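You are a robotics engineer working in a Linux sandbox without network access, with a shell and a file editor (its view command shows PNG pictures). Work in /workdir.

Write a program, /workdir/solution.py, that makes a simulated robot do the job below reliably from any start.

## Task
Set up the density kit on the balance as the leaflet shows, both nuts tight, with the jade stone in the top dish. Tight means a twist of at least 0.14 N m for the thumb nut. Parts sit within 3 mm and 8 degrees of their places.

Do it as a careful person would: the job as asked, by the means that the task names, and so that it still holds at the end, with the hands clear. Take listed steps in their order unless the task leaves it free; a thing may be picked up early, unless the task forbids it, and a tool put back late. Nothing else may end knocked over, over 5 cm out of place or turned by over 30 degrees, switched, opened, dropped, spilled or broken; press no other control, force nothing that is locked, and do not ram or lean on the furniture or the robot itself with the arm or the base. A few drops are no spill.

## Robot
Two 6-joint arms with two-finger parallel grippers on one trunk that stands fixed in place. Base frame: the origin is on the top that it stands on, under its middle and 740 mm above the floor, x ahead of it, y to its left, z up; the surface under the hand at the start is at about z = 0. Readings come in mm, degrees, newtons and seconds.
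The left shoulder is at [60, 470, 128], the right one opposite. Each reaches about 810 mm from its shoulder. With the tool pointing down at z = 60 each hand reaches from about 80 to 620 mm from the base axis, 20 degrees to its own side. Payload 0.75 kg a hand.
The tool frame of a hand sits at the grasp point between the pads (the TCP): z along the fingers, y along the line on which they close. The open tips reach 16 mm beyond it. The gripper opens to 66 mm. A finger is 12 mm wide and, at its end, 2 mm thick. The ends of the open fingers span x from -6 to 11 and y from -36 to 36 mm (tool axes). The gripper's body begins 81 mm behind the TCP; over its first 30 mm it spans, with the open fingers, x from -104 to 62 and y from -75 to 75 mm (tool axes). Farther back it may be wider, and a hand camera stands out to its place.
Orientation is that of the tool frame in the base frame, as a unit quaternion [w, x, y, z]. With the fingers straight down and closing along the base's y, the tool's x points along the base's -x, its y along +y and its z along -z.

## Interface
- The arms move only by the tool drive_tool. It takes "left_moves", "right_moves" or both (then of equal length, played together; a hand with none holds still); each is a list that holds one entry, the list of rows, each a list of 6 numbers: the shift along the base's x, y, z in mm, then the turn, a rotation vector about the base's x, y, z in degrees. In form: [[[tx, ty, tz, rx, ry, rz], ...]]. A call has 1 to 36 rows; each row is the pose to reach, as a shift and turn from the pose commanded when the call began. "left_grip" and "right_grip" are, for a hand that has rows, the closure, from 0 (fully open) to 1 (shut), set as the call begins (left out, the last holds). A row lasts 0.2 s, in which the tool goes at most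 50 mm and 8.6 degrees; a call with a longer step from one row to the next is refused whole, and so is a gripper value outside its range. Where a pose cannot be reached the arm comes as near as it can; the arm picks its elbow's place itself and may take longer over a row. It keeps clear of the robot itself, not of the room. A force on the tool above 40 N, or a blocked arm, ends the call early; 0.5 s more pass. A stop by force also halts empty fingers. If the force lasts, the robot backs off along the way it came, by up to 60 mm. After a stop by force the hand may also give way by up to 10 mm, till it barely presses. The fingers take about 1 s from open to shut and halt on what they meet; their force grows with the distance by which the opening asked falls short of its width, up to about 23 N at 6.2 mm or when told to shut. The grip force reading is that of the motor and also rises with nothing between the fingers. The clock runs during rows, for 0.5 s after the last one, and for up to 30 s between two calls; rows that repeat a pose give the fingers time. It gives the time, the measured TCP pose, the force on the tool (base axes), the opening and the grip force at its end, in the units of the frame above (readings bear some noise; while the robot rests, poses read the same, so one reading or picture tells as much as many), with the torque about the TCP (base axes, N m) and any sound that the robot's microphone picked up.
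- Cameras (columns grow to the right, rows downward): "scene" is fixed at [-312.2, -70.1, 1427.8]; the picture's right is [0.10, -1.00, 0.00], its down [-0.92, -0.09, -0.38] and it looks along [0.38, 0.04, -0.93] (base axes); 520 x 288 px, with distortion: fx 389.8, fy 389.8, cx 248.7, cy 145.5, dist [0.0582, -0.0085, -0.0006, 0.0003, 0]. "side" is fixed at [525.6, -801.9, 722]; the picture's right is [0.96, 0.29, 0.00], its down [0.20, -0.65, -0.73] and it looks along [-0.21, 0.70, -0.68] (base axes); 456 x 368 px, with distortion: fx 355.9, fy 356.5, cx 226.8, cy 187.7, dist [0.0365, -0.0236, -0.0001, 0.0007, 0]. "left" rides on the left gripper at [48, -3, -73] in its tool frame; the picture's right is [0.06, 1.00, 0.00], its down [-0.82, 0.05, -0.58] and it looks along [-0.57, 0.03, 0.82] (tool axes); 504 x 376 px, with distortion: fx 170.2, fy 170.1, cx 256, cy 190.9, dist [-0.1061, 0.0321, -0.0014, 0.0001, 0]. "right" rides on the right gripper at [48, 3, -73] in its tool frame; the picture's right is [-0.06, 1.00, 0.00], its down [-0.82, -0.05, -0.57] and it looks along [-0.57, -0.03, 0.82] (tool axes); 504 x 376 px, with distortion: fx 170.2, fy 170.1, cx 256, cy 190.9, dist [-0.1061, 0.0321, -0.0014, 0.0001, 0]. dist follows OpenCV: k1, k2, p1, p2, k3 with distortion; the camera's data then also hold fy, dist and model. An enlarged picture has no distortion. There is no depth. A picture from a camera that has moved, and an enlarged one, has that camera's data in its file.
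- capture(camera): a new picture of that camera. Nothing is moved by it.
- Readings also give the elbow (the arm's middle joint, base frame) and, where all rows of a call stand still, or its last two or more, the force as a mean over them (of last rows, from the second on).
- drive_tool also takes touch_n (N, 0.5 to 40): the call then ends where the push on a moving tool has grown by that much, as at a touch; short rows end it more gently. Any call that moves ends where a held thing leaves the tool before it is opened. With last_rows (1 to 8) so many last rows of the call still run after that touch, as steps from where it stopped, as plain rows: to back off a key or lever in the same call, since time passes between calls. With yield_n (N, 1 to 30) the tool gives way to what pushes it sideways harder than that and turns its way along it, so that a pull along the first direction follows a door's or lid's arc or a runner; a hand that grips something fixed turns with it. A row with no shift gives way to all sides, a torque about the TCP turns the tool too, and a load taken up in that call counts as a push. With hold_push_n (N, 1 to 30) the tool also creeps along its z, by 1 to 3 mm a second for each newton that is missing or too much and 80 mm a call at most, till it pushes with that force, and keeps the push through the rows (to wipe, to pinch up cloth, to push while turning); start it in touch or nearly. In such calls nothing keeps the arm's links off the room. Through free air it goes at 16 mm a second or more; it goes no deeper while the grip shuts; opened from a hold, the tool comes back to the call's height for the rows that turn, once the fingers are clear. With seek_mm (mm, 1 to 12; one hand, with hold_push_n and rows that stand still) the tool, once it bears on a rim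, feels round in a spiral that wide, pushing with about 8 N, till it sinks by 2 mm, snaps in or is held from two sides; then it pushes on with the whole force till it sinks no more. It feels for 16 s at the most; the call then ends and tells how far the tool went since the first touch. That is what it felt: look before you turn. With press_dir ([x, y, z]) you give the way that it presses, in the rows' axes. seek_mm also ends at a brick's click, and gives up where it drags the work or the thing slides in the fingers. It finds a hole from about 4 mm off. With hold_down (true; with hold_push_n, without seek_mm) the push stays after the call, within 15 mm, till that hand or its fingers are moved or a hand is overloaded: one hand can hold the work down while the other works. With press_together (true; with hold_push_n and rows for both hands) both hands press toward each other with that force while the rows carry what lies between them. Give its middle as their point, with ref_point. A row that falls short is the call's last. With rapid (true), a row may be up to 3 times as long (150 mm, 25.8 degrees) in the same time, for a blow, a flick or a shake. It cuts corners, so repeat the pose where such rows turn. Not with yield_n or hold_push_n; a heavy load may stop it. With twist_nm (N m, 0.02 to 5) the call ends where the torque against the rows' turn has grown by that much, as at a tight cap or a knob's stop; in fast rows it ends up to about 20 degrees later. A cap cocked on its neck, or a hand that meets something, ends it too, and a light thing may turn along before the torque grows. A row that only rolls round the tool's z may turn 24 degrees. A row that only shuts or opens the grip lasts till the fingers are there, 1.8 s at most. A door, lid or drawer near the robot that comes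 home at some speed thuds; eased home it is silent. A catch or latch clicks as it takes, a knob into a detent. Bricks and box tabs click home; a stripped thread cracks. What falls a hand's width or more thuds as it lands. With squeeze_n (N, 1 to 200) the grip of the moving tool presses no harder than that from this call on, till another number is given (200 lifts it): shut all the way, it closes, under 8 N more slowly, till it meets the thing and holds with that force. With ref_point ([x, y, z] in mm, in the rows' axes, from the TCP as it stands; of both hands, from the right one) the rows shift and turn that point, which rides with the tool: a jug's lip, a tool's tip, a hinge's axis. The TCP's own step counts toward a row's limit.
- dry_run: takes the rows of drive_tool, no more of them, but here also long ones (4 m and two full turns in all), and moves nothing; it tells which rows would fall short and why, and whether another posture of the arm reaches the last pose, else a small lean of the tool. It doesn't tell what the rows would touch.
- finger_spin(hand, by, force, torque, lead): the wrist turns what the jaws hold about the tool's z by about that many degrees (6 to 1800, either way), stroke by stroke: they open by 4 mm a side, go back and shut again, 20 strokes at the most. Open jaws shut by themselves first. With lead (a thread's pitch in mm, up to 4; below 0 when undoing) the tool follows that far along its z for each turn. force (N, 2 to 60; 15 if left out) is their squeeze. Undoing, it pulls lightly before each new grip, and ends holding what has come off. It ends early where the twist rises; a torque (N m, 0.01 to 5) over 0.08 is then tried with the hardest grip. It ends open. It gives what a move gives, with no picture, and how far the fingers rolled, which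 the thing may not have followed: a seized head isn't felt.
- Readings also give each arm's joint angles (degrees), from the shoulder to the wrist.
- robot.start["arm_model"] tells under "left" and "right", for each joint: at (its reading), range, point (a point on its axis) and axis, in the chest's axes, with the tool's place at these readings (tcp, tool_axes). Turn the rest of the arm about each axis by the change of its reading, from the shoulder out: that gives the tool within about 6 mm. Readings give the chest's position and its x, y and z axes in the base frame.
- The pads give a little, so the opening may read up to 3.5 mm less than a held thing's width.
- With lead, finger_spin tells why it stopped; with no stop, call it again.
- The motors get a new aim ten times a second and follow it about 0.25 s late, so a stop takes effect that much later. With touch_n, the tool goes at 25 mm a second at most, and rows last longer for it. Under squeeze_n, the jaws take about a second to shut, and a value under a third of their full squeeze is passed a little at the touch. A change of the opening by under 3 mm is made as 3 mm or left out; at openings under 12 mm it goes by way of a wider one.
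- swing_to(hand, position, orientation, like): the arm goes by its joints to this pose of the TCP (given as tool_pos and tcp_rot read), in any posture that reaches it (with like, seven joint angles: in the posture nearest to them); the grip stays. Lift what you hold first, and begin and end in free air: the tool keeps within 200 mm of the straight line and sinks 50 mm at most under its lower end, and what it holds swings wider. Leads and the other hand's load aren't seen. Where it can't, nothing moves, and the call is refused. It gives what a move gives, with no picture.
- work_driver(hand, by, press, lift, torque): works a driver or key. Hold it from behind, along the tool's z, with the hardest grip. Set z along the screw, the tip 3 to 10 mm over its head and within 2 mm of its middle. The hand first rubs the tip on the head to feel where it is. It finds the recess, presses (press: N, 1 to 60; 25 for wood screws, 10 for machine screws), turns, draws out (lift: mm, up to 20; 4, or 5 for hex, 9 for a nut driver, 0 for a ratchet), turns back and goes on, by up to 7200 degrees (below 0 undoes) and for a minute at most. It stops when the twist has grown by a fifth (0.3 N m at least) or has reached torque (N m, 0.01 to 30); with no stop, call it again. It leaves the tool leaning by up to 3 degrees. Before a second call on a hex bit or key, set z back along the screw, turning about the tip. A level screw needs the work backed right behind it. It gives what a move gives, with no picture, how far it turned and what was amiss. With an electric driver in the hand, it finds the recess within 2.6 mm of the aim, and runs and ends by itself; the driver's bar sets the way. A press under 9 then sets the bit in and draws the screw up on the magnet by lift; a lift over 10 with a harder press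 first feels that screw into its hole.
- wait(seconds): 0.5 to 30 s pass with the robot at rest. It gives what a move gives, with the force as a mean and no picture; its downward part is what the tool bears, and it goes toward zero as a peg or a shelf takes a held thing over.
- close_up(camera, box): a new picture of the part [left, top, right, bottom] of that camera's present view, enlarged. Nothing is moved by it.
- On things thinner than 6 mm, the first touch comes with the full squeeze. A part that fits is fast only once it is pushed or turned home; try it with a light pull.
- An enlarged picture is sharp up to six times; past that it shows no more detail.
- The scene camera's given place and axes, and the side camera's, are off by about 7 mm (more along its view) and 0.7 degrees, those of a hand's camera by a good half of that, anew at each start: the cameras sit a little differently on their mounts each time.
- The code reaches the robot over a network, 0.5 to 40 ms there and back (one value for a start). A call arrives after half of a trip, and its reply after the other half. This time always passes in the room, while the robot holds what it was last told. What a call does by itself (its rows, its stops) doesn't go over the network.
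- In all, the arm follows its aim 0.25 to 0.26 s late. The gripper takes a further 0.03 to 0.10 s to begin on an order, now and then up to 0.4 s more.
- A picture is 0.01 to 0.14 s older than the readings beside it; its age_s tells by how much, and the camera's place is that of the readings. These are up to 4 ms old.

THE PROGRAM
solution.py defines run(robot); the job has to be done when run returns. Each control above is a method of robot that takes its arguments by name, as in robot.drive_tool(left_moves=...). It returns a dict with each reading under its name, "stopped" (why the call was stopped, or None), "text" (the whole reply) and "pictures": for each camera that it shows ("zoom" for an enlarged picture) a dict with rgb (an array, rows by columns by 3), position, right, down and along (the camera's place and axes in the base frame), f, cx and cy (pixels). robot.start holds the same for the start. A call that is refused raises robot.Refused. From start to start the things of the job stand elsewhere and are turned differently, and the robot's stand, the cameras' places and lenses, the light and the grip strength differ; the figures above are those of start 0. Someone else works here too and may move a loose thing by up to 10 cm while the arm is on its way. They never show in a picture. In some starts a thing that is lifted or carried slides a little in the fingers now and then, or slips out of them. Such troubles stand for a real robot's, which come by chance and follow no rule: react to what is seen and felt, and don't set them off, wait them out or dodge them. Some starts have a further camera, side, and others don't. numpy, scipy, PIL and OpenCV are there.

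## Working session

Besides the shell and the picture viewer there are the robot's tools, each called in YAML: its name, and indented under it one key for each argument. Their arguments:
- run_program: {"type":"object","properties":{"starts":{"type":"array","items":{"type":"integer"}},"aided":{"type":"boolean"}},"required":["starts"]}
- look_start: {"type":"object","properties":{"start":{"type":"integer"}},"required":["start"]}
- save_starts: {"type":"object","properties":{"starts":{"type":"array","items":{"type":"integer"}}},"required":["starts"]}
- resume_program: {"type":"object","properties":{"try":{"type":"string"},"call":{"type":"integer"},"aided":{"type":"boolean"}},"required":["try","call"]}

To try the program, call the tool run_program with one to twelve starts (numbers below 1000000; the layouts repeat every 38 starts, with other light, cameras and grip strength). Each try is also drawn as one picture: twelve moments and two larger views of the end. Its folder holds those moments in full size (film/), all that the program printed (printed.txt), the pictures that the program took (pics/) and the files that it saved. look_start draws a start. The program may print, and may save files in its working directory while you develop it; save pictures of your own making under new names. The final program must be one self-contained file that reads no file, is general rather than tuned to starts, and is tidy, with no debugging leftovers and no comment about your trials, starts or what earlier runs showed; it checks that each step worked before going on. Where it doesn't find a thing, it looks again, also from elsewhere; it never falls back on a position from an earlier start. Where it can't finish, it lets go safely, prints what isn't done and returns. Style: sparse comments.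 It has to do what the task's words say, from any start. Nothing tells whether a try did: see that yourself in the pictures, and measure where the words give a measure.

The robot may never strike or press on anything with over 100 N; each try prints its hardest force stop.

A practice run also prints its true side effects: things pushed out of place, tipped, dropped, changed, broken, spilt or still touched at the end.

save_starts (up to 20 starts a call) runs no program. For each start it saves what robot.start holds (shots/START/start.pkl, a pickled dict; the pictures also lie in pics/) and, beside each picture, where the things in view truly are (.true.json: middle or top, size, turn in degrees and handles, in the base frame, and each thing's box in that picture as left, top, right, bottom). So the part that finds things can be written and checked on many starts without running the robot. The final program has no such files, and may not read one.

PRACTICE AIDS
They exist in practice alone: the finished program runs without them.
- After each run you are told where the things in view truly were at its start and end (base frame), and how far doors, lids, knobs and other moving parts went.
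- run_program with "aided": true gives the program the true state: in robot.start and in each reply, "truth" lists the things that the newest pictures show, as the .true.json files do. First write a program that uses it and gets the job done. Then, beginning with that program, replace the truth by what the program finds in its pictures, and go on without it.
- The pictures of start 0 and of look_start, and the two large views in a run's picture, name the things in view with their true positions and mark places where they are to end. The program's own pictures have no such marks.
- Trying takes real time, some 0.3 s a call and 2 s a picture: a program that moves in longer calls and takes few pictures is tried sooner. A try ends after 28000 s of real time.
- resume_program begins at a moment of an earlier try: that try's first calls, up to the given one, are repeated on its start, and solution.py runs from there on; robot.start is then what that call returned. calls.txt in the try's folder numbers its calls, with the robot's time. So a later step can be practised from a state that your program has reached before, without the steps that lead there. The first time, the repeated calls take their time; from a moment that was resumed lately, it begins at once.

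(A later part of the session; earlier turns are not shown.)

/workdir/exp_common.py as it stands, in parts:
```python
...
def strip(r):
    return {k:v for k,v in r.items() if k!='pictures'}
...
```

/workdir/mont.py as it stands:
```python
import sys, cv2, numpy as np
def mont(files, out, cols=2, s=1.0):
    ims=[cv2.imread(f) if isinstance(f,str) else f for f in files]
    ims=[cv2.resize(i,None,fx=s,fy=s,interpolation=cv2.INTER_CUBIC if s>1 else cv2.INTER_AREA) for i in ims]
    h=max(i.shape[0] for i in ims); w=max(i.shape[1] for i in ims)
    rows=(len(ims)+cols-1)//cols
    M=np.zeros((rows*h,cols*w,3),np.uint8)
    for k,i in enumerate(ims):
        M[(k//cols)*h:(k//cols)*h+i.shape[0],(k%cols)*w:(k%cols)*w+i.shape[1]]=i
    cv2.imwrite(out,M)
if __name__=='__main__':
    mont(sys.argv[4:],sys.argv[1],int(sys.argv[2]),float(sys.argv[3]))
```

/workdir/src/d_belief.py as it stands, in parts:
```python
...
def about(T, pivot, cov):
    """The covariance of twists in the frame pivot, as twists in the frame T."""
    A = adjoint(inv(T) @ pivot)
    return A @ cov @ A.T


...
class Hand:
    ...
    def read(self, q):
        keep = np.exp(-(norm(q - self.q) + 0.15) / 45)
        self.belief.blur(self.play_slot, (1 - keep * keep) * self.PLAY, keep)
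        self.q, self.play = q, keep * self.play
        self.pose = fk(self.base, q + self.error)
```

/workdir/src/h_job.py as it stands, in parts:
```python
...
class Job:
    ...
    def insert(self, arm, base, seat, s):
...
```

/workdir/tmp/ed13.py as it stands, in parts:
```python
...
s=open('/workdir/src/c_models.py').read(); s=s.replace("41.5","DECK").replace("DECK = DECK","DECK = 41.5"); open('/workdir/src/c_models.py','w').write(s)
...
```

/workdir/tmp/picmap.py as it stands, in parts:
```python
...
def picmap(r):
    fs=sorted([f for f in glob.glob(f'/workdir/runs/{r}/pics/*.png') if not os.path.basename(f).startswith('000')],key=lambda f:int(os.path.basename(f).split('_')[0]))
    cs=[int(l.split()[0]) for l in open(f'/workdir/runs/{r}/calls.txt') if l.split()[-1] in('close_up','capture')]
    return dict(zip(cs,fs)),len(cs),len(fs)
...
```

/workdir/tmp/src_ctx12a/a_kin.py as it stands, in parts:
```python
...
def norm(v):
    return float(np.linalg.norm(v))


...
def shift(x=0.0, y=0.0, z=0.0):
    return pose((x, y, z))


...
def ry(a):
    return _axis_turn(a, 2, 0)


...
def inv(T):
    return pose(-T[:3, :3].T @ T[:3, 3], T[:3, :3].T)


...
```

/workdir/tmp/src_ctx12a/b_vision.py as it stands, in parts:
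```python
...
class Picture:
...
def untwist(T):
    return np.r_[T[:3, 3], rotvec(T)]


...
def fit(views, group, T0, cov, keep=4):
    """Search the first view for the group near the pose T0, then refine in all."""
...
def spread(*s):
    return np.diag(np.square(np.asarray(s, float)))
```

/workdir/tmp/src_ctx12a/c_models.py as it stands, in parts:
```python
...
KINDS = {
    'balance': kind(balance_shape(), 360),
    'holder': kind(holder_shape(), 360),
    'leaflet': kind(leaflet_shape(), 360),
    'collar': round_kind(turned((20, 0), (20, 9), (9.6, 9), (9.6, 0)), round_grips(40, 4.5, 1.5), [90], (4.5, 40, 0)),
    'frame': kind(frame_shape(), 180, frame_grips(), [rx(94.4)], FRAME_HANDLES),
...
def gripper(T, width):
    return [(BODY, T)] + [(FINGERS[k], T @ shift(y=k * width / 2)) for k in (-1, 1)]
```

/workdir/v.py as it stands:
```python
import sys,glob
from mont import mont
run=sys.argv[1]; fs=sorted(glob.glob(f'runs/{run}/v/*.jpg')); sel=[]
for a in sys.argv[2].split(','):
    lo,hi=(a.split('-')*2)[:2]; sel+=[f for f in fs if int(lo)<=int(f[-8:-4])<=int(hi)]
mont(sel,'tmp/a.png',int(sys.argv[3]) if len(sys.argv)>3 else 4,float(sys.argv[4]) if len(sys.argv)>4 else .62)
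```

```bash
cd /workdir; sed -n 262,403p src/b_vision.py; cat tmp/picmap.py; sed -n 120,160p dev_tail.py; grep -h "CATCH UP" runs/03[0-7]_*/log.txt | grep -v "frame\|balance" | python3 -c "
import sys,re,numpy as np
for l in sys.stdin:
    v=np.array(l.split('[')[1].split(']')[0].split(),float)
    if np.linalg.norm(v[3:5])>7: print(l.strip())
" | cut -c1-130 | head -60
```

```text
def outline(pic, shape, T, others=(), spacing=4.0):
    """Visible edge points of a shape whose pose in the camera's frame is T; others are (shape, pose)."""
    eye = inv(T)[:3, 3]
    E = shape.edges(eye)
    v = unit(eye - E[:, :3])
    f1, f2 = (v * E[:, 6:9]).sum(1), (v * E[:, 9:12]).sum(1)
    P = apply(T, E[:, :3])
    u = pic.project(P)
    t = (pic.project(apply(T, E[:, :3] + 0.05 * E[:, 3:6])) - u) / 0.05
    speed = np.linalg.norm(t, axis=1)
    weight = np.where(np.minimum(f1, f2) < 0, np.abs(E[:, 13]), 0.7 * E[:, 13])
    ok = (np.maximum(f1, f2) > 0.03) & (P[:, 2] > 15) & pic.inside(u) & (weight > 0)
    run = np.cumsum(speed * E[:, 12] * ok) / spacing
    i = np.flatnonzero(ok & (np.diff(np.floor(run), prepend=-1) > 0))
    i = i[~shape.hides(E[i, :3], eye)]
    for other, S in others:
        if len(i):
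            i = i[~other.hides(apply(inv(S), P[i]), inv(S)[:3, 3], -0.6)]
    t = unit(t[i])
    return SimpleNamespace(index=i, X=E[i, :3], u=u[i], t=t, n=np.c_[-t[:, 1], t[:, 0]], w=weight[i],
                           edge=E[i, 14].astype(int), scale=pic.f[0] / P[i, 2])


def edges_near(pic, o, reach, most=5):
    """For each outline point: offsets and strengths of the picture's edges along its normal."""
    d = np.arange(-reach - 1.5, reach + 1.51, 0.5)
    along = np.array([-2.0, -1.0, 0.0, 1.0, 2.0])
    u = (o.u[:, None, None] + d[:, None, None] * o.n[:, None, None] + along[:, None] * o.t[:, None, None])
    strip = pic.pick(pic.img, u).reshape(len(o.u), len(d), len(along), 3).mean(2)
    g = np.sqrt(((strip[:, 3:] + strip[:, 2:-1] - strip[:, 1:-2] - strip[:, :-3]) ** 2).mean(2)) / 2
    left, mid, right = g[:, :-2], g[:, 1:-1], g[:, 2:]
    peak = np.where((mid > left) & (mid >= right), mid, 0)
    at = d[2:-3] + 0.25 + 0.25 * (right - left) / np.maximum(2 * mid - left - right, 1e-6)
    top = np.argsort(-peak, axis=1)[:, :most]
    at, peak = np.take_along_axis(at, top, 1), np.take_along_axis(peak, top, 1)
    sure = peak ** 3 / (peak ** 3 + (1.3 * pic.grain) ** 3)
    sure = sure * (0.45 + 0.55 * peak / (peak + 6))
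    at = np.where(peak > 0, at, 0)
    u = o.u[:, None] + at[..., None] * o.n[:, None]
    return at, sure * pic.inside(u, 1) * (1 - 0.7 * pic.pick(pic.claimed, u))


def twist(x):
    return pose(x[:3], turn(x[3:])[:3, :3])


def untwist(T):
    return np.r_[T[:3, 3], rotvec(T)]


def pixel_rates(pic, T, o):
    """Shift of the outline along its normals for a small twist of the shape in its own frame."""
    P = apply(T, o.X)
    G = np.stack([((pic.project(P + 0.01 * T[:3, k]) - o.u) * o.n).sum(1) for k in range(3)], 1) / 0.01
    return np.hstack([G, np.radians(np.cross(o.X, G))])


def solve_edges(J, at, sure, w, info, mean, spreads):
    """Annealed robust fit of the parameters x, so that J x meets the edges; info and mean are the prior."""
    x = np.zeros(J.shape[1])
    for s in spreads:
        p = sure * np.exp(-0.5 * ((at - (J @ x)[:, None]) / s) ** 2)
        total = p.sum(1)
        target = (p * at).sum(1) / np.maximum(total, 1e-9)
        weight = w * total / (total + 0.25) / (s * s + 0.3)
        H = J.T @ (J * weight[:, None])
        x = np.linalg.solve(H + info, J.T @ (weight * target) + info @ mean)
    return x, H, total, target


def group_outline(pic, group, T, others, spacing=4.0):
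    """The outline of several (shape, pose) that move as one, in the group's frame."""
    placed = [(s, T @ L) for s, L in group]
    parts = []
    for k, (s, L) in enumerate(group):
        o = outline(pic, s, T @ L, placed[:k] + placed[k + 1:] + list(others), spacing)
        o.X, o.edge, o.part = apply(L, o.X), o.edge + 1000 * k, np.full(len(o.w), k)
        parts.append(vars(o))
    return SimpleNamespace(**{key: np.concatenate([p[key] for p in parts]) for key in parts[0]})


def candidates(pic, o, T, cov, keep=5, limit=12000):
    """Twists within the prior at which the outline lies best on edges."""
    if len(o.w) > 220:
        i = np.linspace(0, len(o.w) - 1, 220).astype(int)
        o = SimpleNamespace(**{k: v[i] for k, v in vars(o).items()})
    J, L = pixel_rates(pic, T, o), np.linalg.cholesky(cov + 1e-9 * np.eye(6))
    value, V = np.linalg.eigh(L.T @ J.T @ J @ L / len(J))
    px = np.sqrt(np.maximum(value, 1e-12))
    for blur in (0, 1, 2, 3, 5, 8):
        step = 1.0 + 0.9 * blur
        half = np.round(2.8 * px / step).astype(int)
        if np.prod(2.0 * half + 1) < 2.5 * limit:
            break
    if not half.any():
        return [np.zeros(6)], blur
    half = np.minimum(half, 30)
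    Z = np.stack(np.meshgrid(*[np.arange(-h, h + 1) * step / s for h, s in zip(half, px)]), -1).reshape(-1, 6)
    Z = Z[(Z ** 2).sum(1) < 11]
    x = Z @ (L @ V).T
    maps = pic.slopes(blur)
    way = np.round(np.degrees(np.arctan2(o.n[:, 1], o.n[:, 0])) / 15).astype(int) % 12
    score = np.empty(len(x))
    for a in range(0, len(x), 500):
        R = T[:3, :3] @ Rotation.from_rotvec(x[a:a + 500, 3:], degrees=True).as_matrix()
        P = o.X @ R.transpose(0, 2, 1) + apply(T, x[a:a + 500, :3])[:, None]
        u = np.round(pic.project(P.astype(np.float32))).astype(int)
        got = maps[way, np.clip(u[..., 1], 0, pic.h - 1), np.clip(u[..., 0], 0, pic.w - 1)]
        score[a:a + 500] = np.where(pic.inside(u, 1), got, 5) @ o.w / o.w.sum() / 100
    score -= 0.003 * (Z ** 2).sum(1)
    out = []
    for _ in range(keep):
        b = int(score.argmax())
        if out and score[b] < 0.55 * top:
            break
        top = score[b] if not out else top
        out.append(x[b])
        score[np.linalg.norm((Z - Z[b]) * px, axis=1) < 2.2 * step] = -9
    return out, blur


def refine(views, group, T0, info, x0, spread):
    """Fit the group's pose to the edges in views, each a (picture, camera's pose, hiding shapes)."""
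    T = T0 @ twist(x0)
    for spreads in ([spread, spread, 0.7 * spread], [0.6 * spread + 0.3, 1.1, 0.9], [0.9, 0.7, 0.6, 0.6]):
        rows = []
        for pic, C, others in views:
            o = group_outline(pic, group, inv(C) @ T, [(s, inv(C) @ S) for s, S in others])
            if len(o.w) > 2:
                crowd = np.bincount(o.edge)[o.edge]
                rows.append((pixel_rates(pic, inv(C) @ T, o), *edges_near(pic, o, np.ceil(2.2 * spreads[0] + 1)),
                             o.w, 1 / (1 + crowd / 12)))
        if sum(len(r[0]) for r in rows) < 6:
            return None
        J, at, sure, w, share = (np.concatenate(c) for c in zip(*rows))
        x, H, total, target = solve_edges(J, at, sure, w * share, info, untwist(inv(T) @ T0), spreads)
        T = T @ twist(x)
    met = (sure * np.exp(-0.5 * ((at - (J @ x)[:, None]) / 0.75) ** 2)).max(1)
    off = untwist(inv(T0) @ T)
    return SimpleNamespace(T=T, H=H, score=float(met @ (w * share) / (w @ share)), count=len(w),
                           odd=float(off @ info @ off))

import glob,os,pickle,re
def picmap(r):
    fs=sorted([f for f in glob.glob(f'/workdir/runs/{r}/pics/*.png') if not os.path.basename(f).startswith('000')],key=lambda f:int(os.path.basename(f).split('_')[0]))
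    cs=[int(l.split()[0]) for l in open(f'/workdir/runs/{r}/calls.txt') if l.split()[-1] in('close_up','capture')]
    return dict(zip(cs,fs)),len(cs),len(fs)
if __name__=='__main__':
    for r in sorted(glob.glob('/workdir/runs/034_*')):
        if '42' in r: continue
        r=os.path.basename(r); m,a,b=picmap(r); L=open(f'/workdir/runs/{r}/log.txt').read().split('\n')
        print(r,a,b)
        for i,l in enumerate(L):
            if ' examine ' in l:
                for j in range(i+1,i+12):
                    if j<len(L) and 'searched' in L[j]:
                        n=int(L[j].split()[0]); print('   ',n,l.split()[-1],os.path.basename(m.get(n,'-')),'|',L[i-2][12:70] if 'FOUND' in L[i-2] else '','|',L[j-1][12:75] if 'FOUND' in L[j-1] else 'LOST'); break
        if job.ready: checkpoint(job, tag); say('=== STEP', (todo[0], STEPS[todo[0]].name) if todo else 'inspect', 'clock', REC.clock)
        if job.ready and todo and todo[0] >= STOP_AT: job.inspected = True; return
        advance()
    job.eyes.adopt, job.eyes.search, job.attempt, job.advance = adopt_, search_, attempt_, advance_
    wrap_('put_down', lambda arm, X: X[:3, 3]); wrap_('hand_over', lambda arm, X, *a: X[:3, 3])
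    def after_settle(r, arm, goal, point, *a, **k):
        return '%s %s' % (r, np.r_[apply(arm.hand.pose, point) - apply(goal, point), diff(arm.hand.pose, goal)[3:]])
    wrap_('settle', None, after_settle)
    wrap_('learn_arm', None, lambda r, arm: 'offsets %s sd %s' % (arm.hand.offset, np.sqrt(np.diag(job.belief.P)[arm.hand.slot])))
    wrap_('swivel', None, lambda r, arm, X, H, a, b, **k: '%.0f..%.0f went %.0f twist %.2f w %.1f F %s grip %s' % (a, b, r, arm.twist, arm.width, arm.reply[arm.side + '_force'], arm.reply[arm.side + '_finger_force']))
    wrap_('see_kit', None, lambda r, arm, *a: 'frame %s' % untwist(inv(STEPS[1].seat) @ job.the('frame').on(job.the('balance')) @ rz(180 * (abs(yaw_of(job.the('frame').local)) > 90))) if 1 in job.placed and not arm.held else '')
    job.wrap_, job.rel = wrap_, rel
def begin(robot):
    """Sets up the recorder and the job, from a checkpoint where RESUME names one."""
    global REC, OUT
    OUT = open('log.txt', 'w'); REC = Recorder(robot)
    if RESUME:
        REC.start = pickle.load(open(os.path.dirname(RESUME) + '/start.pkl', 'rb'))
    pickle.dump(REC.start, open('start.pkl', 'wb'))
    job = Job(REC); st = None
    if RESUME:
        st = load_state(job, RESUME); REC.n = st['n']
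    hook(job)
    return job, st
def finish():
    flush_show(); pickle.dump(REC.log, open('calls.pkl', 'wb')); say('END clock', REC.clock, 'cpu %.0f' % time.process_time())
def checkpoint(job, tag, extra=None):
    save_state(job, 'ck_%s.pkl' % tag, extra); say('CHECKPOINT', tag, 'call', REC.n)
STOP_AT = 99
374  1054     CATCH UP post 0.50 -> 0.66 n112 [ -0.21  -2.48   1.29 -13.25   0.51   0.43]
418  1266     CATCH UP thermometer 0.58 -> 0.63 n95 [-9.01  0.32  1.92  0.19  7.76  0.06]
546  1392     CATCH UP post 0.70 -> 0.78 n58 [-5.34 -0.22 -0.79 -0.87  9.9   0.08]
549  1404     CATCH UP post 0.68 -> 0.73 n63 [ 2.67  0.15  1.47  0.57 -7.92 -0.18]
516  1066     CATCH UP post 0.66 -> 0.75 n36 [ -0.17  -4.84  -1.18 -10.74   0.25  -0.1 ]
506  1358     CATCH UP post 0.41 -> 0.54 n138 [ -0.08  -2.19   2.35 -10.27   0.18  -0.32]
510  1376     CATCH UP post 0.51 -> 0.70 n127 [ 0.24  0.31 -0.44 -9.02 -0.42 -0.39]
240   689     CATCH UP weight 0.30 -> 0.42 n105 [-2.94  0.18  4.3  -0.07 37.43  0.  ]
277   882     CATCH UP weight 0.39 -> 0.45 n53 [ 2.37  0.64 -1.51 -0.38  8.02 -0.1 ]
280   892     CATCH UP weight 0.44 -> 0.52 n33 [-7.42  0.27 -6.29  0.25 21.2   0.79]
427  1392     CATCH UP weight 0.21 -> 0.42 n68 [ -4.17   7.85  -2.81 -11.57   6.35  -0.24]
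96   332     CATCH UP collar 0.36 -> 0.52 n261 [-0.46 -0.05 -0.04 -0.46  9.27  0.09]
447  1690     CATCH UP bridge 0.29 -> 0.72 n369 [ 2.07 -5.94 -6.   -8.64 -4.21  0.9 ]
450  1704     CATCH UP bridge 0.43 -> 0.81 n123 [  1.99  -7.16  -6.91 -11.11  -2.75   0.12]
```

```bash
cd /workdir; cat > tmp/held1.py <<'E'
import sys,pickle,json,numpy as np
sys.path.insert(0,'/workdir'); sys.path.insert(0,'/workdir/tmp')
src=''.join(open('/workdir/src/%s.py'%n).read() for n in ('a_kin','b_vision','c_models','d_belief'))
exec(src)
from picmap import picmap
from PIL import Image
np.set_printoptions(precision=2,suppress=True,linewidth=200)
def load(run,n,pm):
    m=pickle.load(open('/workdir/runs/%s/m/%04d.pkl'%(run,n),'rb')); j=json.load(open(pm[n][:-4]+'.json'))
    j['rgb']=np.array(Image.open(pm[n]).convert('RGB')); return m,Picture(j)
if __name__=='__main__':
    run='037_start25'; pm=picmap(run)[0]
    m,_=load(run,237,pm); r=[r for r in m['recs'] if r['held']][-1]; T0=r['T']; print(r['score'],r['count'])
    for n in (237,239,240,241,242):
        m,pic=load(run,n,pm); H=[h for h in m['hands'] if h[0]==m['side']][0]
        scr=gripper(H[1],H[2])[1:]; local=inv(H[1])@T0; pads=shift(4,0,10)
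        for nm,w in (('narrow',(2,.2,2,1,5,1)),('wide',(4,.3,4,1.5,12,1.5)),('slide',(5,.3,5,.5,2,.5))):
            cov=about(local,pads,spread(*w))+spread(.3,.3,.3,.2,.2,.2)
            f=fit([(pic,np.eye(4),scr)],[(KINDS['weight'].shape,np.eye(4))],T0,cov)
            print(n,nm,'%.2f n%d odd %.1f'%(f.score,f.count,f.odd),untwist(inv(pads)@inv(H[1])@f.T@inv(local)@pads), (inv(H[1])@f.T)[:3,3])
E
python3 tmp/held1.py; grep -h "CATCH UP" runs/03[0-7]_*/log.txt | grep -v "frame\|balance" | python3 -c "
import sys,re,numpy as np
for l in sys.stdin:
    v=np.array(l.split('[')[1].split(']')[0].split(),float)
    if 2.5<np.linalg.norm(v[:3])<14: print(l.strip()[11:])
" | cut -c1-130 | sort | head -90
```

```text
0.2994715832042448 105
237 narrow 0.31 n104 odd 0.5 [-0.5   0.21  0.17  0.02 -1.07  0.02] [-2.17  0.25 18.09]
237 wide 0.33 n103 odd 3.2 [ -1.39   0.1   -1.18   0.19 -20.41   0.01] [-5.36  0.13 14.41]
237 slide 0.29 n103 odd 0.8 [-3.76 -0.02  2.37  0.   -0.09  0.  ] [-5.3   0.03 20.38]
239 narrow 0.41 n69 odd 0.6 [-0.9   0.06  0.53 -0.01 -2.67 -0.  ] [-2.78  0.09 18.3 ]
239 wide 0.42 n68 odd 0.6 [-1.82  0.02  2.12  0.03  3.28  0.02] [-2.86  0.05 20.45]
239 slide 0.43 n69 odd 0.4 [-1.78  0.13  2.12  0.01 -0.23  0.01] [-3.32  0.16 20.13]
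240 narrow 0.33 n114 odd 1.6 [ 1.69  0.01 -1.93  0.02  0.8   0.02] [ 0.3   0.03 16.19]
240 wide 0.37 n105 odd 6.2 [ -0.75  -0.09  -3.09   0.41 -27.24   0.26] [-5.33 -0.14 11.53]
240 slide 0.35 n120 odd 2.4 [ 3.49  0.41 -4.88  0.03  0.23  0.02] [ 2.01  0.43 13.18]
241 narrow 0.22 n207 odd 2.1 [ 1.77 -0.05 -2.21  0.03  1.4   0.02] [ 0.42 -0.04 16.06]
241 wide 0.25 n210 odd 7.1 [ -1.53  -0.52  -1.74  -0.41 -26.96  -0.39] [-6.16 -0.4  12.99]
241 slide 0.23 n209 odd 1.0 [ 2.65  0.11 -3.97 -0.01 -0.02 -0.  ] [ 1.09  0.13 14.16]
242 narrow 0.35 n105 odd 2.2 [ 1.91 -0.03 -2.22 -0.02  1.56 -0.01] [ 0.58 -0.01 16.07]
242 wide 0.33 n110 odd 1.1 [ 2.32  0.18 -2.98  0.01  0.1   0.01] [ 0.78  0.2  15.17]
242 slide 0.35 n111 odd 1.1 [ 2.77  0.22 -3.68  0.01  0.11  0.01] [ 1.23  0.24 14.47]
    CATCH UP bar 0.35 -> 0.70 n192 [ 4.83 11.65 -1.11  0.2   0.03  0.17]
    CATCH UP beaker 0.40 -> 0.69 n333 [ 1.5   0.13 -7.23  0.16 -1.86 -0.01]
    CATCH UP beaker 0.46 -> 0.72 n335 [ 1.39  0.08 -4.85  0.02 -1.93 -0.01]
    CATCH UP dish 0.28 -> 0.55 n260 [-0.32  0.1  -5.83 -0.23  0.2  -0.02]
    CATCH UP dish 0.32 -> 0.60 n155 [-0.37 -0.11 -2.84 -0.07  0.15 -0.01]
    CATCH UP hanger 0.33 -> 0.57 n279 [-4.16  0.16 -3.21  0.05  2.03  0.  ]
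    CATCH UP hanger 0.51 -> 0.57 n158 [-1.06 -0.89 -2.31 -0.4   0.54 -0.02]
    CATCH UP hanger 0.59 -> 0.63 n269 [-2.62 -0.52 -0.06 -0.27  1.45 -0.01]
    CATCH UP hanger 0.59 -> 0.64 n183 [-3.27 -0.43 -0.08 -0.19  1.38 -0.01]
    CATCH UP hanger 0.62 -> 0.70 n175 [-3.81  0.25  0.04  0.12  2.05 -0.  ]
    CATCH UP jade 0.28 -> 0.73 n39 [-1.17 -0.31 -2.26 -0.4   3.93 -0.25]
    CATCH UP jade 0.50 -> 0.55 n33 [2.44 0.59 0.39 0.97 0.9  0.02]
    CATCH UP jade 0.51 -> 0.64 n52 [ 2.7  -0.45 -2.37 -0.01  0.07 -0.  ]
    CATCH UP jade 0.54 -> 0.62 n62 [ 3.35  0.2  -1.18  1.29  0.06  0.13]
    CATCH UP jade 0.60 -> 0.65 n52 [ 2.61 -1.17 -0.7  -0.28  0.3  -0.  ]
    CATCH UP jade 0.60 -> 0.68 n53 [ 3.46 -2.59 -1.09 -0.17  0.15  0.  ]
    CATCH UP jade 0.61 -> 0.65 n54 [ 1.    0.95 -3.75  0.25  0.05  0.  ]
    CATCH UP jade 0.61 -> 0.66 n53 [ 0.77  0.3  -3.84 -0.04  0.14  0.  ]
    CATCH UP nut 0.56 -> 0.61 n157 [ 2.93 -0.14 -1.19 -0.77 -0.65  0.54]
    CATCH UP nut 0.62 -> 0.70 n129 [ 0.49  0.99  2.62  1.18  1.54 -0.01]
    CATCH UP post 0.40 -> 0.47 n91 [-0.64 -2.72  0.4  -2.31  0.63 -0.02]
    CATCH UP post 0.42 -> 0.57 n134 [-0.14 -0.37 -3.66  0.31 -2.58  0.75]
    CATCH UP post 0.54 -> 0.61 n179 [-0.47 -2.39 -1.24 -0.56 -2.24 -0.51]
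    CATCH UP post 0.55 -> 0.61 n60 [ 0.17 -4.77  5.68 -4.65 -0.05  0.13]
    CATCH UP post 0.82 -> 0.89 n78 [-3.42  0.05  1.1   0.14  5.05  0.05]
    CATCH UP thermometer 0.50 -> 0.55 n73 [ 5.06  0.06 -0.1   0.05 -5.27  0.  ]
    CATCH UP thermometer 0.51 -> 0.58 n83 [-4.17  0.86  0.11  0.66  4.4   0.02]
    CATCH UP thermometer 0.51 -> 0.60 n79 [-5.02  0.1   0.78  0.23  5.79  0.03]
    CATCH UP thermometer 0.52 -> 0.57 n71 [ 4.8  -0.21  0.13 -0.26 -4.89  0.02]
    CATCH UP thermometer 0.52 -> 0.59 n91 [-4.37  0.18  0.19  0.06  3.48  0.02]
    CATCH UP thermometer 0.53 -> 0.59 n73 [-3.77  0.07 -0.19  0.05  2.4   0.01]
    CATCH UP thermometer 0.57 -> 0.63 n95 [-5.72 -0.09  2.27 -0.05  5.39  0.01]
    CATCH UP weight 0.40 -> 0.60 n76 [ 0.81  2.   -2.09 -0.83  1.   -0.01]
   CATCH UP bar 0.46 -> 0.78 n256 [ 0.08 -0.   -3.91  0.    0.25  0.05]
   CATCH UP beaker 0.22 -> 0.46 n107 [ -0.19 -10.43  -8.59   0.03  -0.29  -0.1 ]
   CATCH UP beaker 0.25 -> 0.51 n252 [-12.4    0.59  -0.38  -0.19  -0.26   0.  ]
   CATCH UP beaker 0.31 -> 0.61 n228 [ 6.3   4.73  0.62  0.43 -0.16 -0.01]
   CATCH UP beaker 0.35 -> 0.42 n83 [ 7.63  1.39  1.01  0.18 -0.06 -0.  ]
   CATCH UP beaker 0.54 -> 0.61 n182 [ 0.44  1.34 -3.48  1.27 -0.41  0.05]
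   CATCH UP beaker 0.56 -> 0.61 n245 [-0.95  2.38  1.32 -0.43 -0.71  0.  ]
   CATCH UP bridge 0.24 -> 0.64 n454 [-11.88   1.2   -1.07   0.03  -0.43  -0.23]
   CATCH UP bridge 0.29 -> 0.72 n369 [ 2.07 -5.94 -6.   -8.64 -4.21  0.9 ]
   CATCH UP bridge 0.37 -> 0.65 n471 [ 0.08 -2.76 -3.38 -4.36 -0.07 -0.06]
   CATCH UP bridge 0.39 -> 0.66 n383 [ 1.08 11.54 -3.    0.19 -0.27  0.38]
   CATCH UP bridge 0.43 -> 0.81 n123 [  1.99  -7.16  -6.91 -11.11  -2.75   0.12]
   CATCH UP bridge 0.46 -> 0.51 n545 [-0.1  -2.12 -2.28 -3.11 -0.02  0.02]
   CATCH UP dish 0.36 -> 0.59 n255 [-0.18 -0.06 -2.73  0.16 -0.39  0.01]
   CATCH UP hanger 0.57 -> 0.64 n271 [-2.41 -0.67  0.01 -0.34  1.28  0.  ]
   CATCH UP holder 0.38 -> 0.68 n545 [ 7.01 -3.34  0.37  0.24 -0.24 -0.09]
   CATCH UP holder 0.54 -> 0.63 n710 [ 3.06 -6.22  0.55  0.05 -0.1   0.13]
   CATCH UP holder 0.58 -> 0.67 n436 [ 0.4  -4.72  0.42 -1.19 -0.78 -1.1 ]
   CATCH UP jade 0.22 -> 0.73 n31 [-0.77  2.44 -2.67 -1.14 -0.64 -0.01]
   CATCH UP jade 0.50 -> 0.59 n52 [ 3.21  0.7  -4.08  0.19  0.01  0.01]
   CATCH UP jade 0.52 -> 0.71 n63 [ 1.52  0.48 -2.    0.67  3.18  0.12]
   CATCH UP jade 0.56 -> 0.62 n54 [ 5.01 -0.35 -2.78  0.02 -0.03 -0.01]
   CATCH UP jade 0.56 -> 0.67 n51 [ 2.49  3.33 -1.38 -0.12  0.17  0.01]
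   CATCH UP jade 0.56 -> 0.67 n52 [ 2.94 -0.37 -1.86 -0.04  0.25 -0.  ]
   CATCH UP jade 0.58 -> 0.65 n52 [ 1.86  1.18 -3.12  0.02  0.28  0.01]
   CATCH UP jade 0.59 -> 0.63 n52 [ 2.1  -0.26 -1.73 -0.07  0.27  0.  ]
   CATCH UP jade 0.59 -> 0.65 n54 [ 2.22 -0.6  -2.25 -0.1   0.02  0.  ]
   CATCH UP jade 0.61 -> 0.67 n51 [ 4.33 -5.07 -3.56 -0.09  0.14 -0.01]
   CATCH UP nut 0.21 -> 0.71 n78 [-0.33 -0.1  -2.88 -0.06  0.26 -0.03]
   CATCH UP nut 0.24 -> 0.67 n53 [ 1.   -0.15 -4.02  0.08 -2.89 -0.04]
   CATCH UP nut 0.27 -> 0.53 n303 [ 0.16 -0.46  4.62  0.22 -0.07 -0.  ]
   CATCH UP nut 0.35 -> 0.73 n199 [ 2.25  0.98  0.8  -0.    0.53 -0.01]
   CATCH UP nut 0.35 -> 0.77 n200 [ 2.37  1.42  1.23 -0.33  0.4  -0.01]
   CATCH UP nut 0.36 -> 0.75 n200 [ 2.31  0.76  1.18 -0.35  0.53 -0.  ]
   CATCH UP nut 0.37 -> 0.77 n201 [ 2.27  0.91  1.07 -0.33  0.45 -0.01]
   CATCH UP nut 0.47 -> 0.54 n89 [ 2.67 -0.23 -2.3  -0.08 -0.4  -0.  ]
   CATCH UP nut 0.59 -> 0.65 n172 [-0.39  0.07 -3.11  0.64 -0.95  0.  ]
   CATCH UP nut 0.60 -> 0.65 n169 [ 3.35 -0.09 -1.7   0.21  0.31  0.01]
   CATCH UP nut 0.61 -> 0.65 n169 [ 0.24 -0.03 -2.5   0.31 -0.88  0.01]
   CATCH UP post 0.29 -> 0.42 n97 [ 3.88 -5.55  2.   -1.29 -1.04 -7.83]
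   CATCH UP post 0.31 -> 0.43 n111 [-1.91  1.14 -6.14  0.31 -2.08  3.37]
   CATCH UP post 0.41 -> 0.54 n138 [ -0.08  -2.19   2.35 -10.27   0.18  -0.32]
   CATCH UP post 0.42 -> 0.47 n38 [ 0.24 -1.7  -2.74 -1.01  0.07 -0.32]
   CATCH UP post 0.43 -> 0.54 n70 [ 0.37  2.75  0.64  2.81 -0.31  0.06]
   CATCH UP post 0.44 -> 0.56 n89 [-1.   -2.67  0.45 -2.56  0.99  0.01]
   CATCH UP post 0.44 -> 0.60 n82 [ 0.58 -2.53  6.02 -0.92 -0.89 -0.86]
   CATCH UP post 0.45 -> 0.54 n183 [ 3.62 -3.91  0.98  0.07  1.68 -0.41]
   CATCH UP post 0.46 -> 0.52 n134 [-0.05  0.4  -4.29  0.24 -0.74  0.  ]
   CATCH UP post 0.47 -> 0.54 n55 [ 0.24  4.44 -0.72  2.98 -0.14  0.05]
   CATCH UP post 0.48 -> 0.54 n100 [-0.35 -2.69  0.29 -2.43  0.41 -0.23]
   CATCH UP post 0.48 -> 0.55 n82 [ 0.67 -3.35  0.09 -2.17 -0.66 -0.18]
   CATCH UP post 0.50 -> 0.66 n112 [ -0.21  -2.48   1.29 -13.25   0.51   0.43]
   CATCH UP post 0.52 -> 0.56 n74 [ 0.14 -0.43  3.6  -0.76 -1.64  0.52]
   CATCH UP post 0.52 -> 0.62 n114 [-0.22  0.23  3.77  0.2  -0.71  0.58]
   CATCH UP post 0.53 -> 0.58 n70 [ 0.03 -3.37  0.2  -2.37 -0.01  0.02]
   CATCH UP post 0.53 -> 0.60 n138 [ 2.67  1.99 -5.96 -1.2  -1.97  0.76]
   CATCH UP post 0.53 -> 0.67 n250 [ 6.1   4.83 -0.72 -0.44  3.06  8.7 ]
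```

```bash
cd /workdir; python3 v.py 037_start25 228-239 3 0.6; cat > tmp/held2.py <<'E'
exec(open('/workdir/tmp/held1.py').read().split("\nif __name__")[0])
run='037_start25'; pm=picmap(run)[0]
m,_=load(run,236,pm); r=[r for r in m['recs'] if r['held']][-1]; T0=r['T0']; print(r['score'],r['count'])
for n in (236,237,239,241):
    m,pic=load(run,n,pm); H=[h for h in m['hands'] if h[0]==m['side']][0]
    scr=gripper(H[1],H[2])[1:]; pads=shift(4,0,10); out=[]
    for a in range(-60,61,15):
        T=H[1]@pads@ry(a)@inv(pads)@inv(H[1])@T0; local=inv(H[1])@T
        cov=about(local,pads,spread(3,.3,3,.5,5,.5))+spread(.3,.3,.3,.2,.2,.2)
        f=fit([(pic,np.eye(4),scr)],[(KINDS['weight'].shape,np.eye(4))],T,cov)
        out.append((f.score,a,f.count,untwist(inv(pads)@inv(H[1])@f.T@inv(T0)@H[1]@pads)))
    for o in sorted(out,key=lambda o:-o[0])[:3]: print(n,'%.2f'%o[0],*o[1:])
E
python3 tmp/held2.py; grep -n " 23[0-9] " runs/037_start25/log.txt | cut -c1-150
```

```text
0.2196455853340815 201
236 0.75 -45 159 [ -0.94   0.1    4.63   0.1  -51.47   0.17]
236 0.75 -60 160 [ -0.92   0.1    4.59   0.08 -51.55   0.17]
236 0.35 45 181 [-5.15  0.13  0.73  0.15 51.07  0.04]
237 0.82 -45 69 [ -0.84  -0.01   4.85   0.03 -52.02   0.05]
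237 0.80 -60 68 [ -0.72   0.04   4.64   0.03 -52.6    0.06]
237 0.68 -30 69 [ -1.65  -0.11   5.98   0.01 -48.5    0.  ]
239 0.67 -60 43 [ -0.31   0.08   3.81   0.01 -57.87   0.04]
239 0.65 -45 47 [ -1.43  -0.08   5.58  -0.01 -53.6   -0.02]
239 0.53 45 73 [-0.73  0.09 -3.17 -0.   41.51  0.  ]
241 0.71 -60 157 [ -1.1    0.09   4.91   0.05 -55.65   0.11]
241 0.70 -45 157 [ -1.14   0.09   4.98   0.07 -55.56   0.12]
241 0.33 45 179 [-2.69  0.21 -2.87 -0.25 51.77 -0.06]
35:  53   231   FOUND nut right 0.55 [ 350. -373.    7.] yaw -0 lean 0
180: 230   658     fit weight 0.61 n251 odd 2.3 [ 0.17  0.06  1.42 -0.    0.27 -0.01]
181: 230   658 settle> True [-1.61  0.11 -3.    0.03  0.49  0.28]
182: 232   662     fit weight 0.64 n249 odd 0.7 [-0.2  -0.07  0.52 -0.01  0.14 -0.03]
183: 233   665 settle> True [-0.33  1.04 -0.11 -0.12  0.44 -0.02]
184: 233   665 close_on [-0.35  1.05 -0.01 -0.1   0.45 -0.05]
185: 234   668 close_on> width 22.3
186: 236   673     fit weight 0.22 n201 odd 4.5 [ 2.01  0.05 -0.11 -0.02  0.15 -0.  ]
187: 237   675     fit weight 0.30 n105 odd 3.8 [ 1.75  0.07 -0.31 -0.02  0.42  0.01]
188: 237   675 insert right weight q [ 45.   7. 116.  38.  39. 107.]
189: 239   688     fit balance 0.80 n273 odd 0.8 [-0.47  0.77 -0.7  -0.09  0.22 -0.06]
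190: 239   688     fit collar 0.71 n18 odd 0.4 [-0.13 -0.22 -0.12  0.04  0.    0.01]
191: 239   688     fit frame 0.68 n135 odd 2.3 [ 0.33  0.48 -0.12  0.02  0.2  -0.17]
192: 239   688     fit weight 0.24 n70 odd 3.7 [ 1.86 -0.13 -0.33 -0.02 -0.04  0.01]
```

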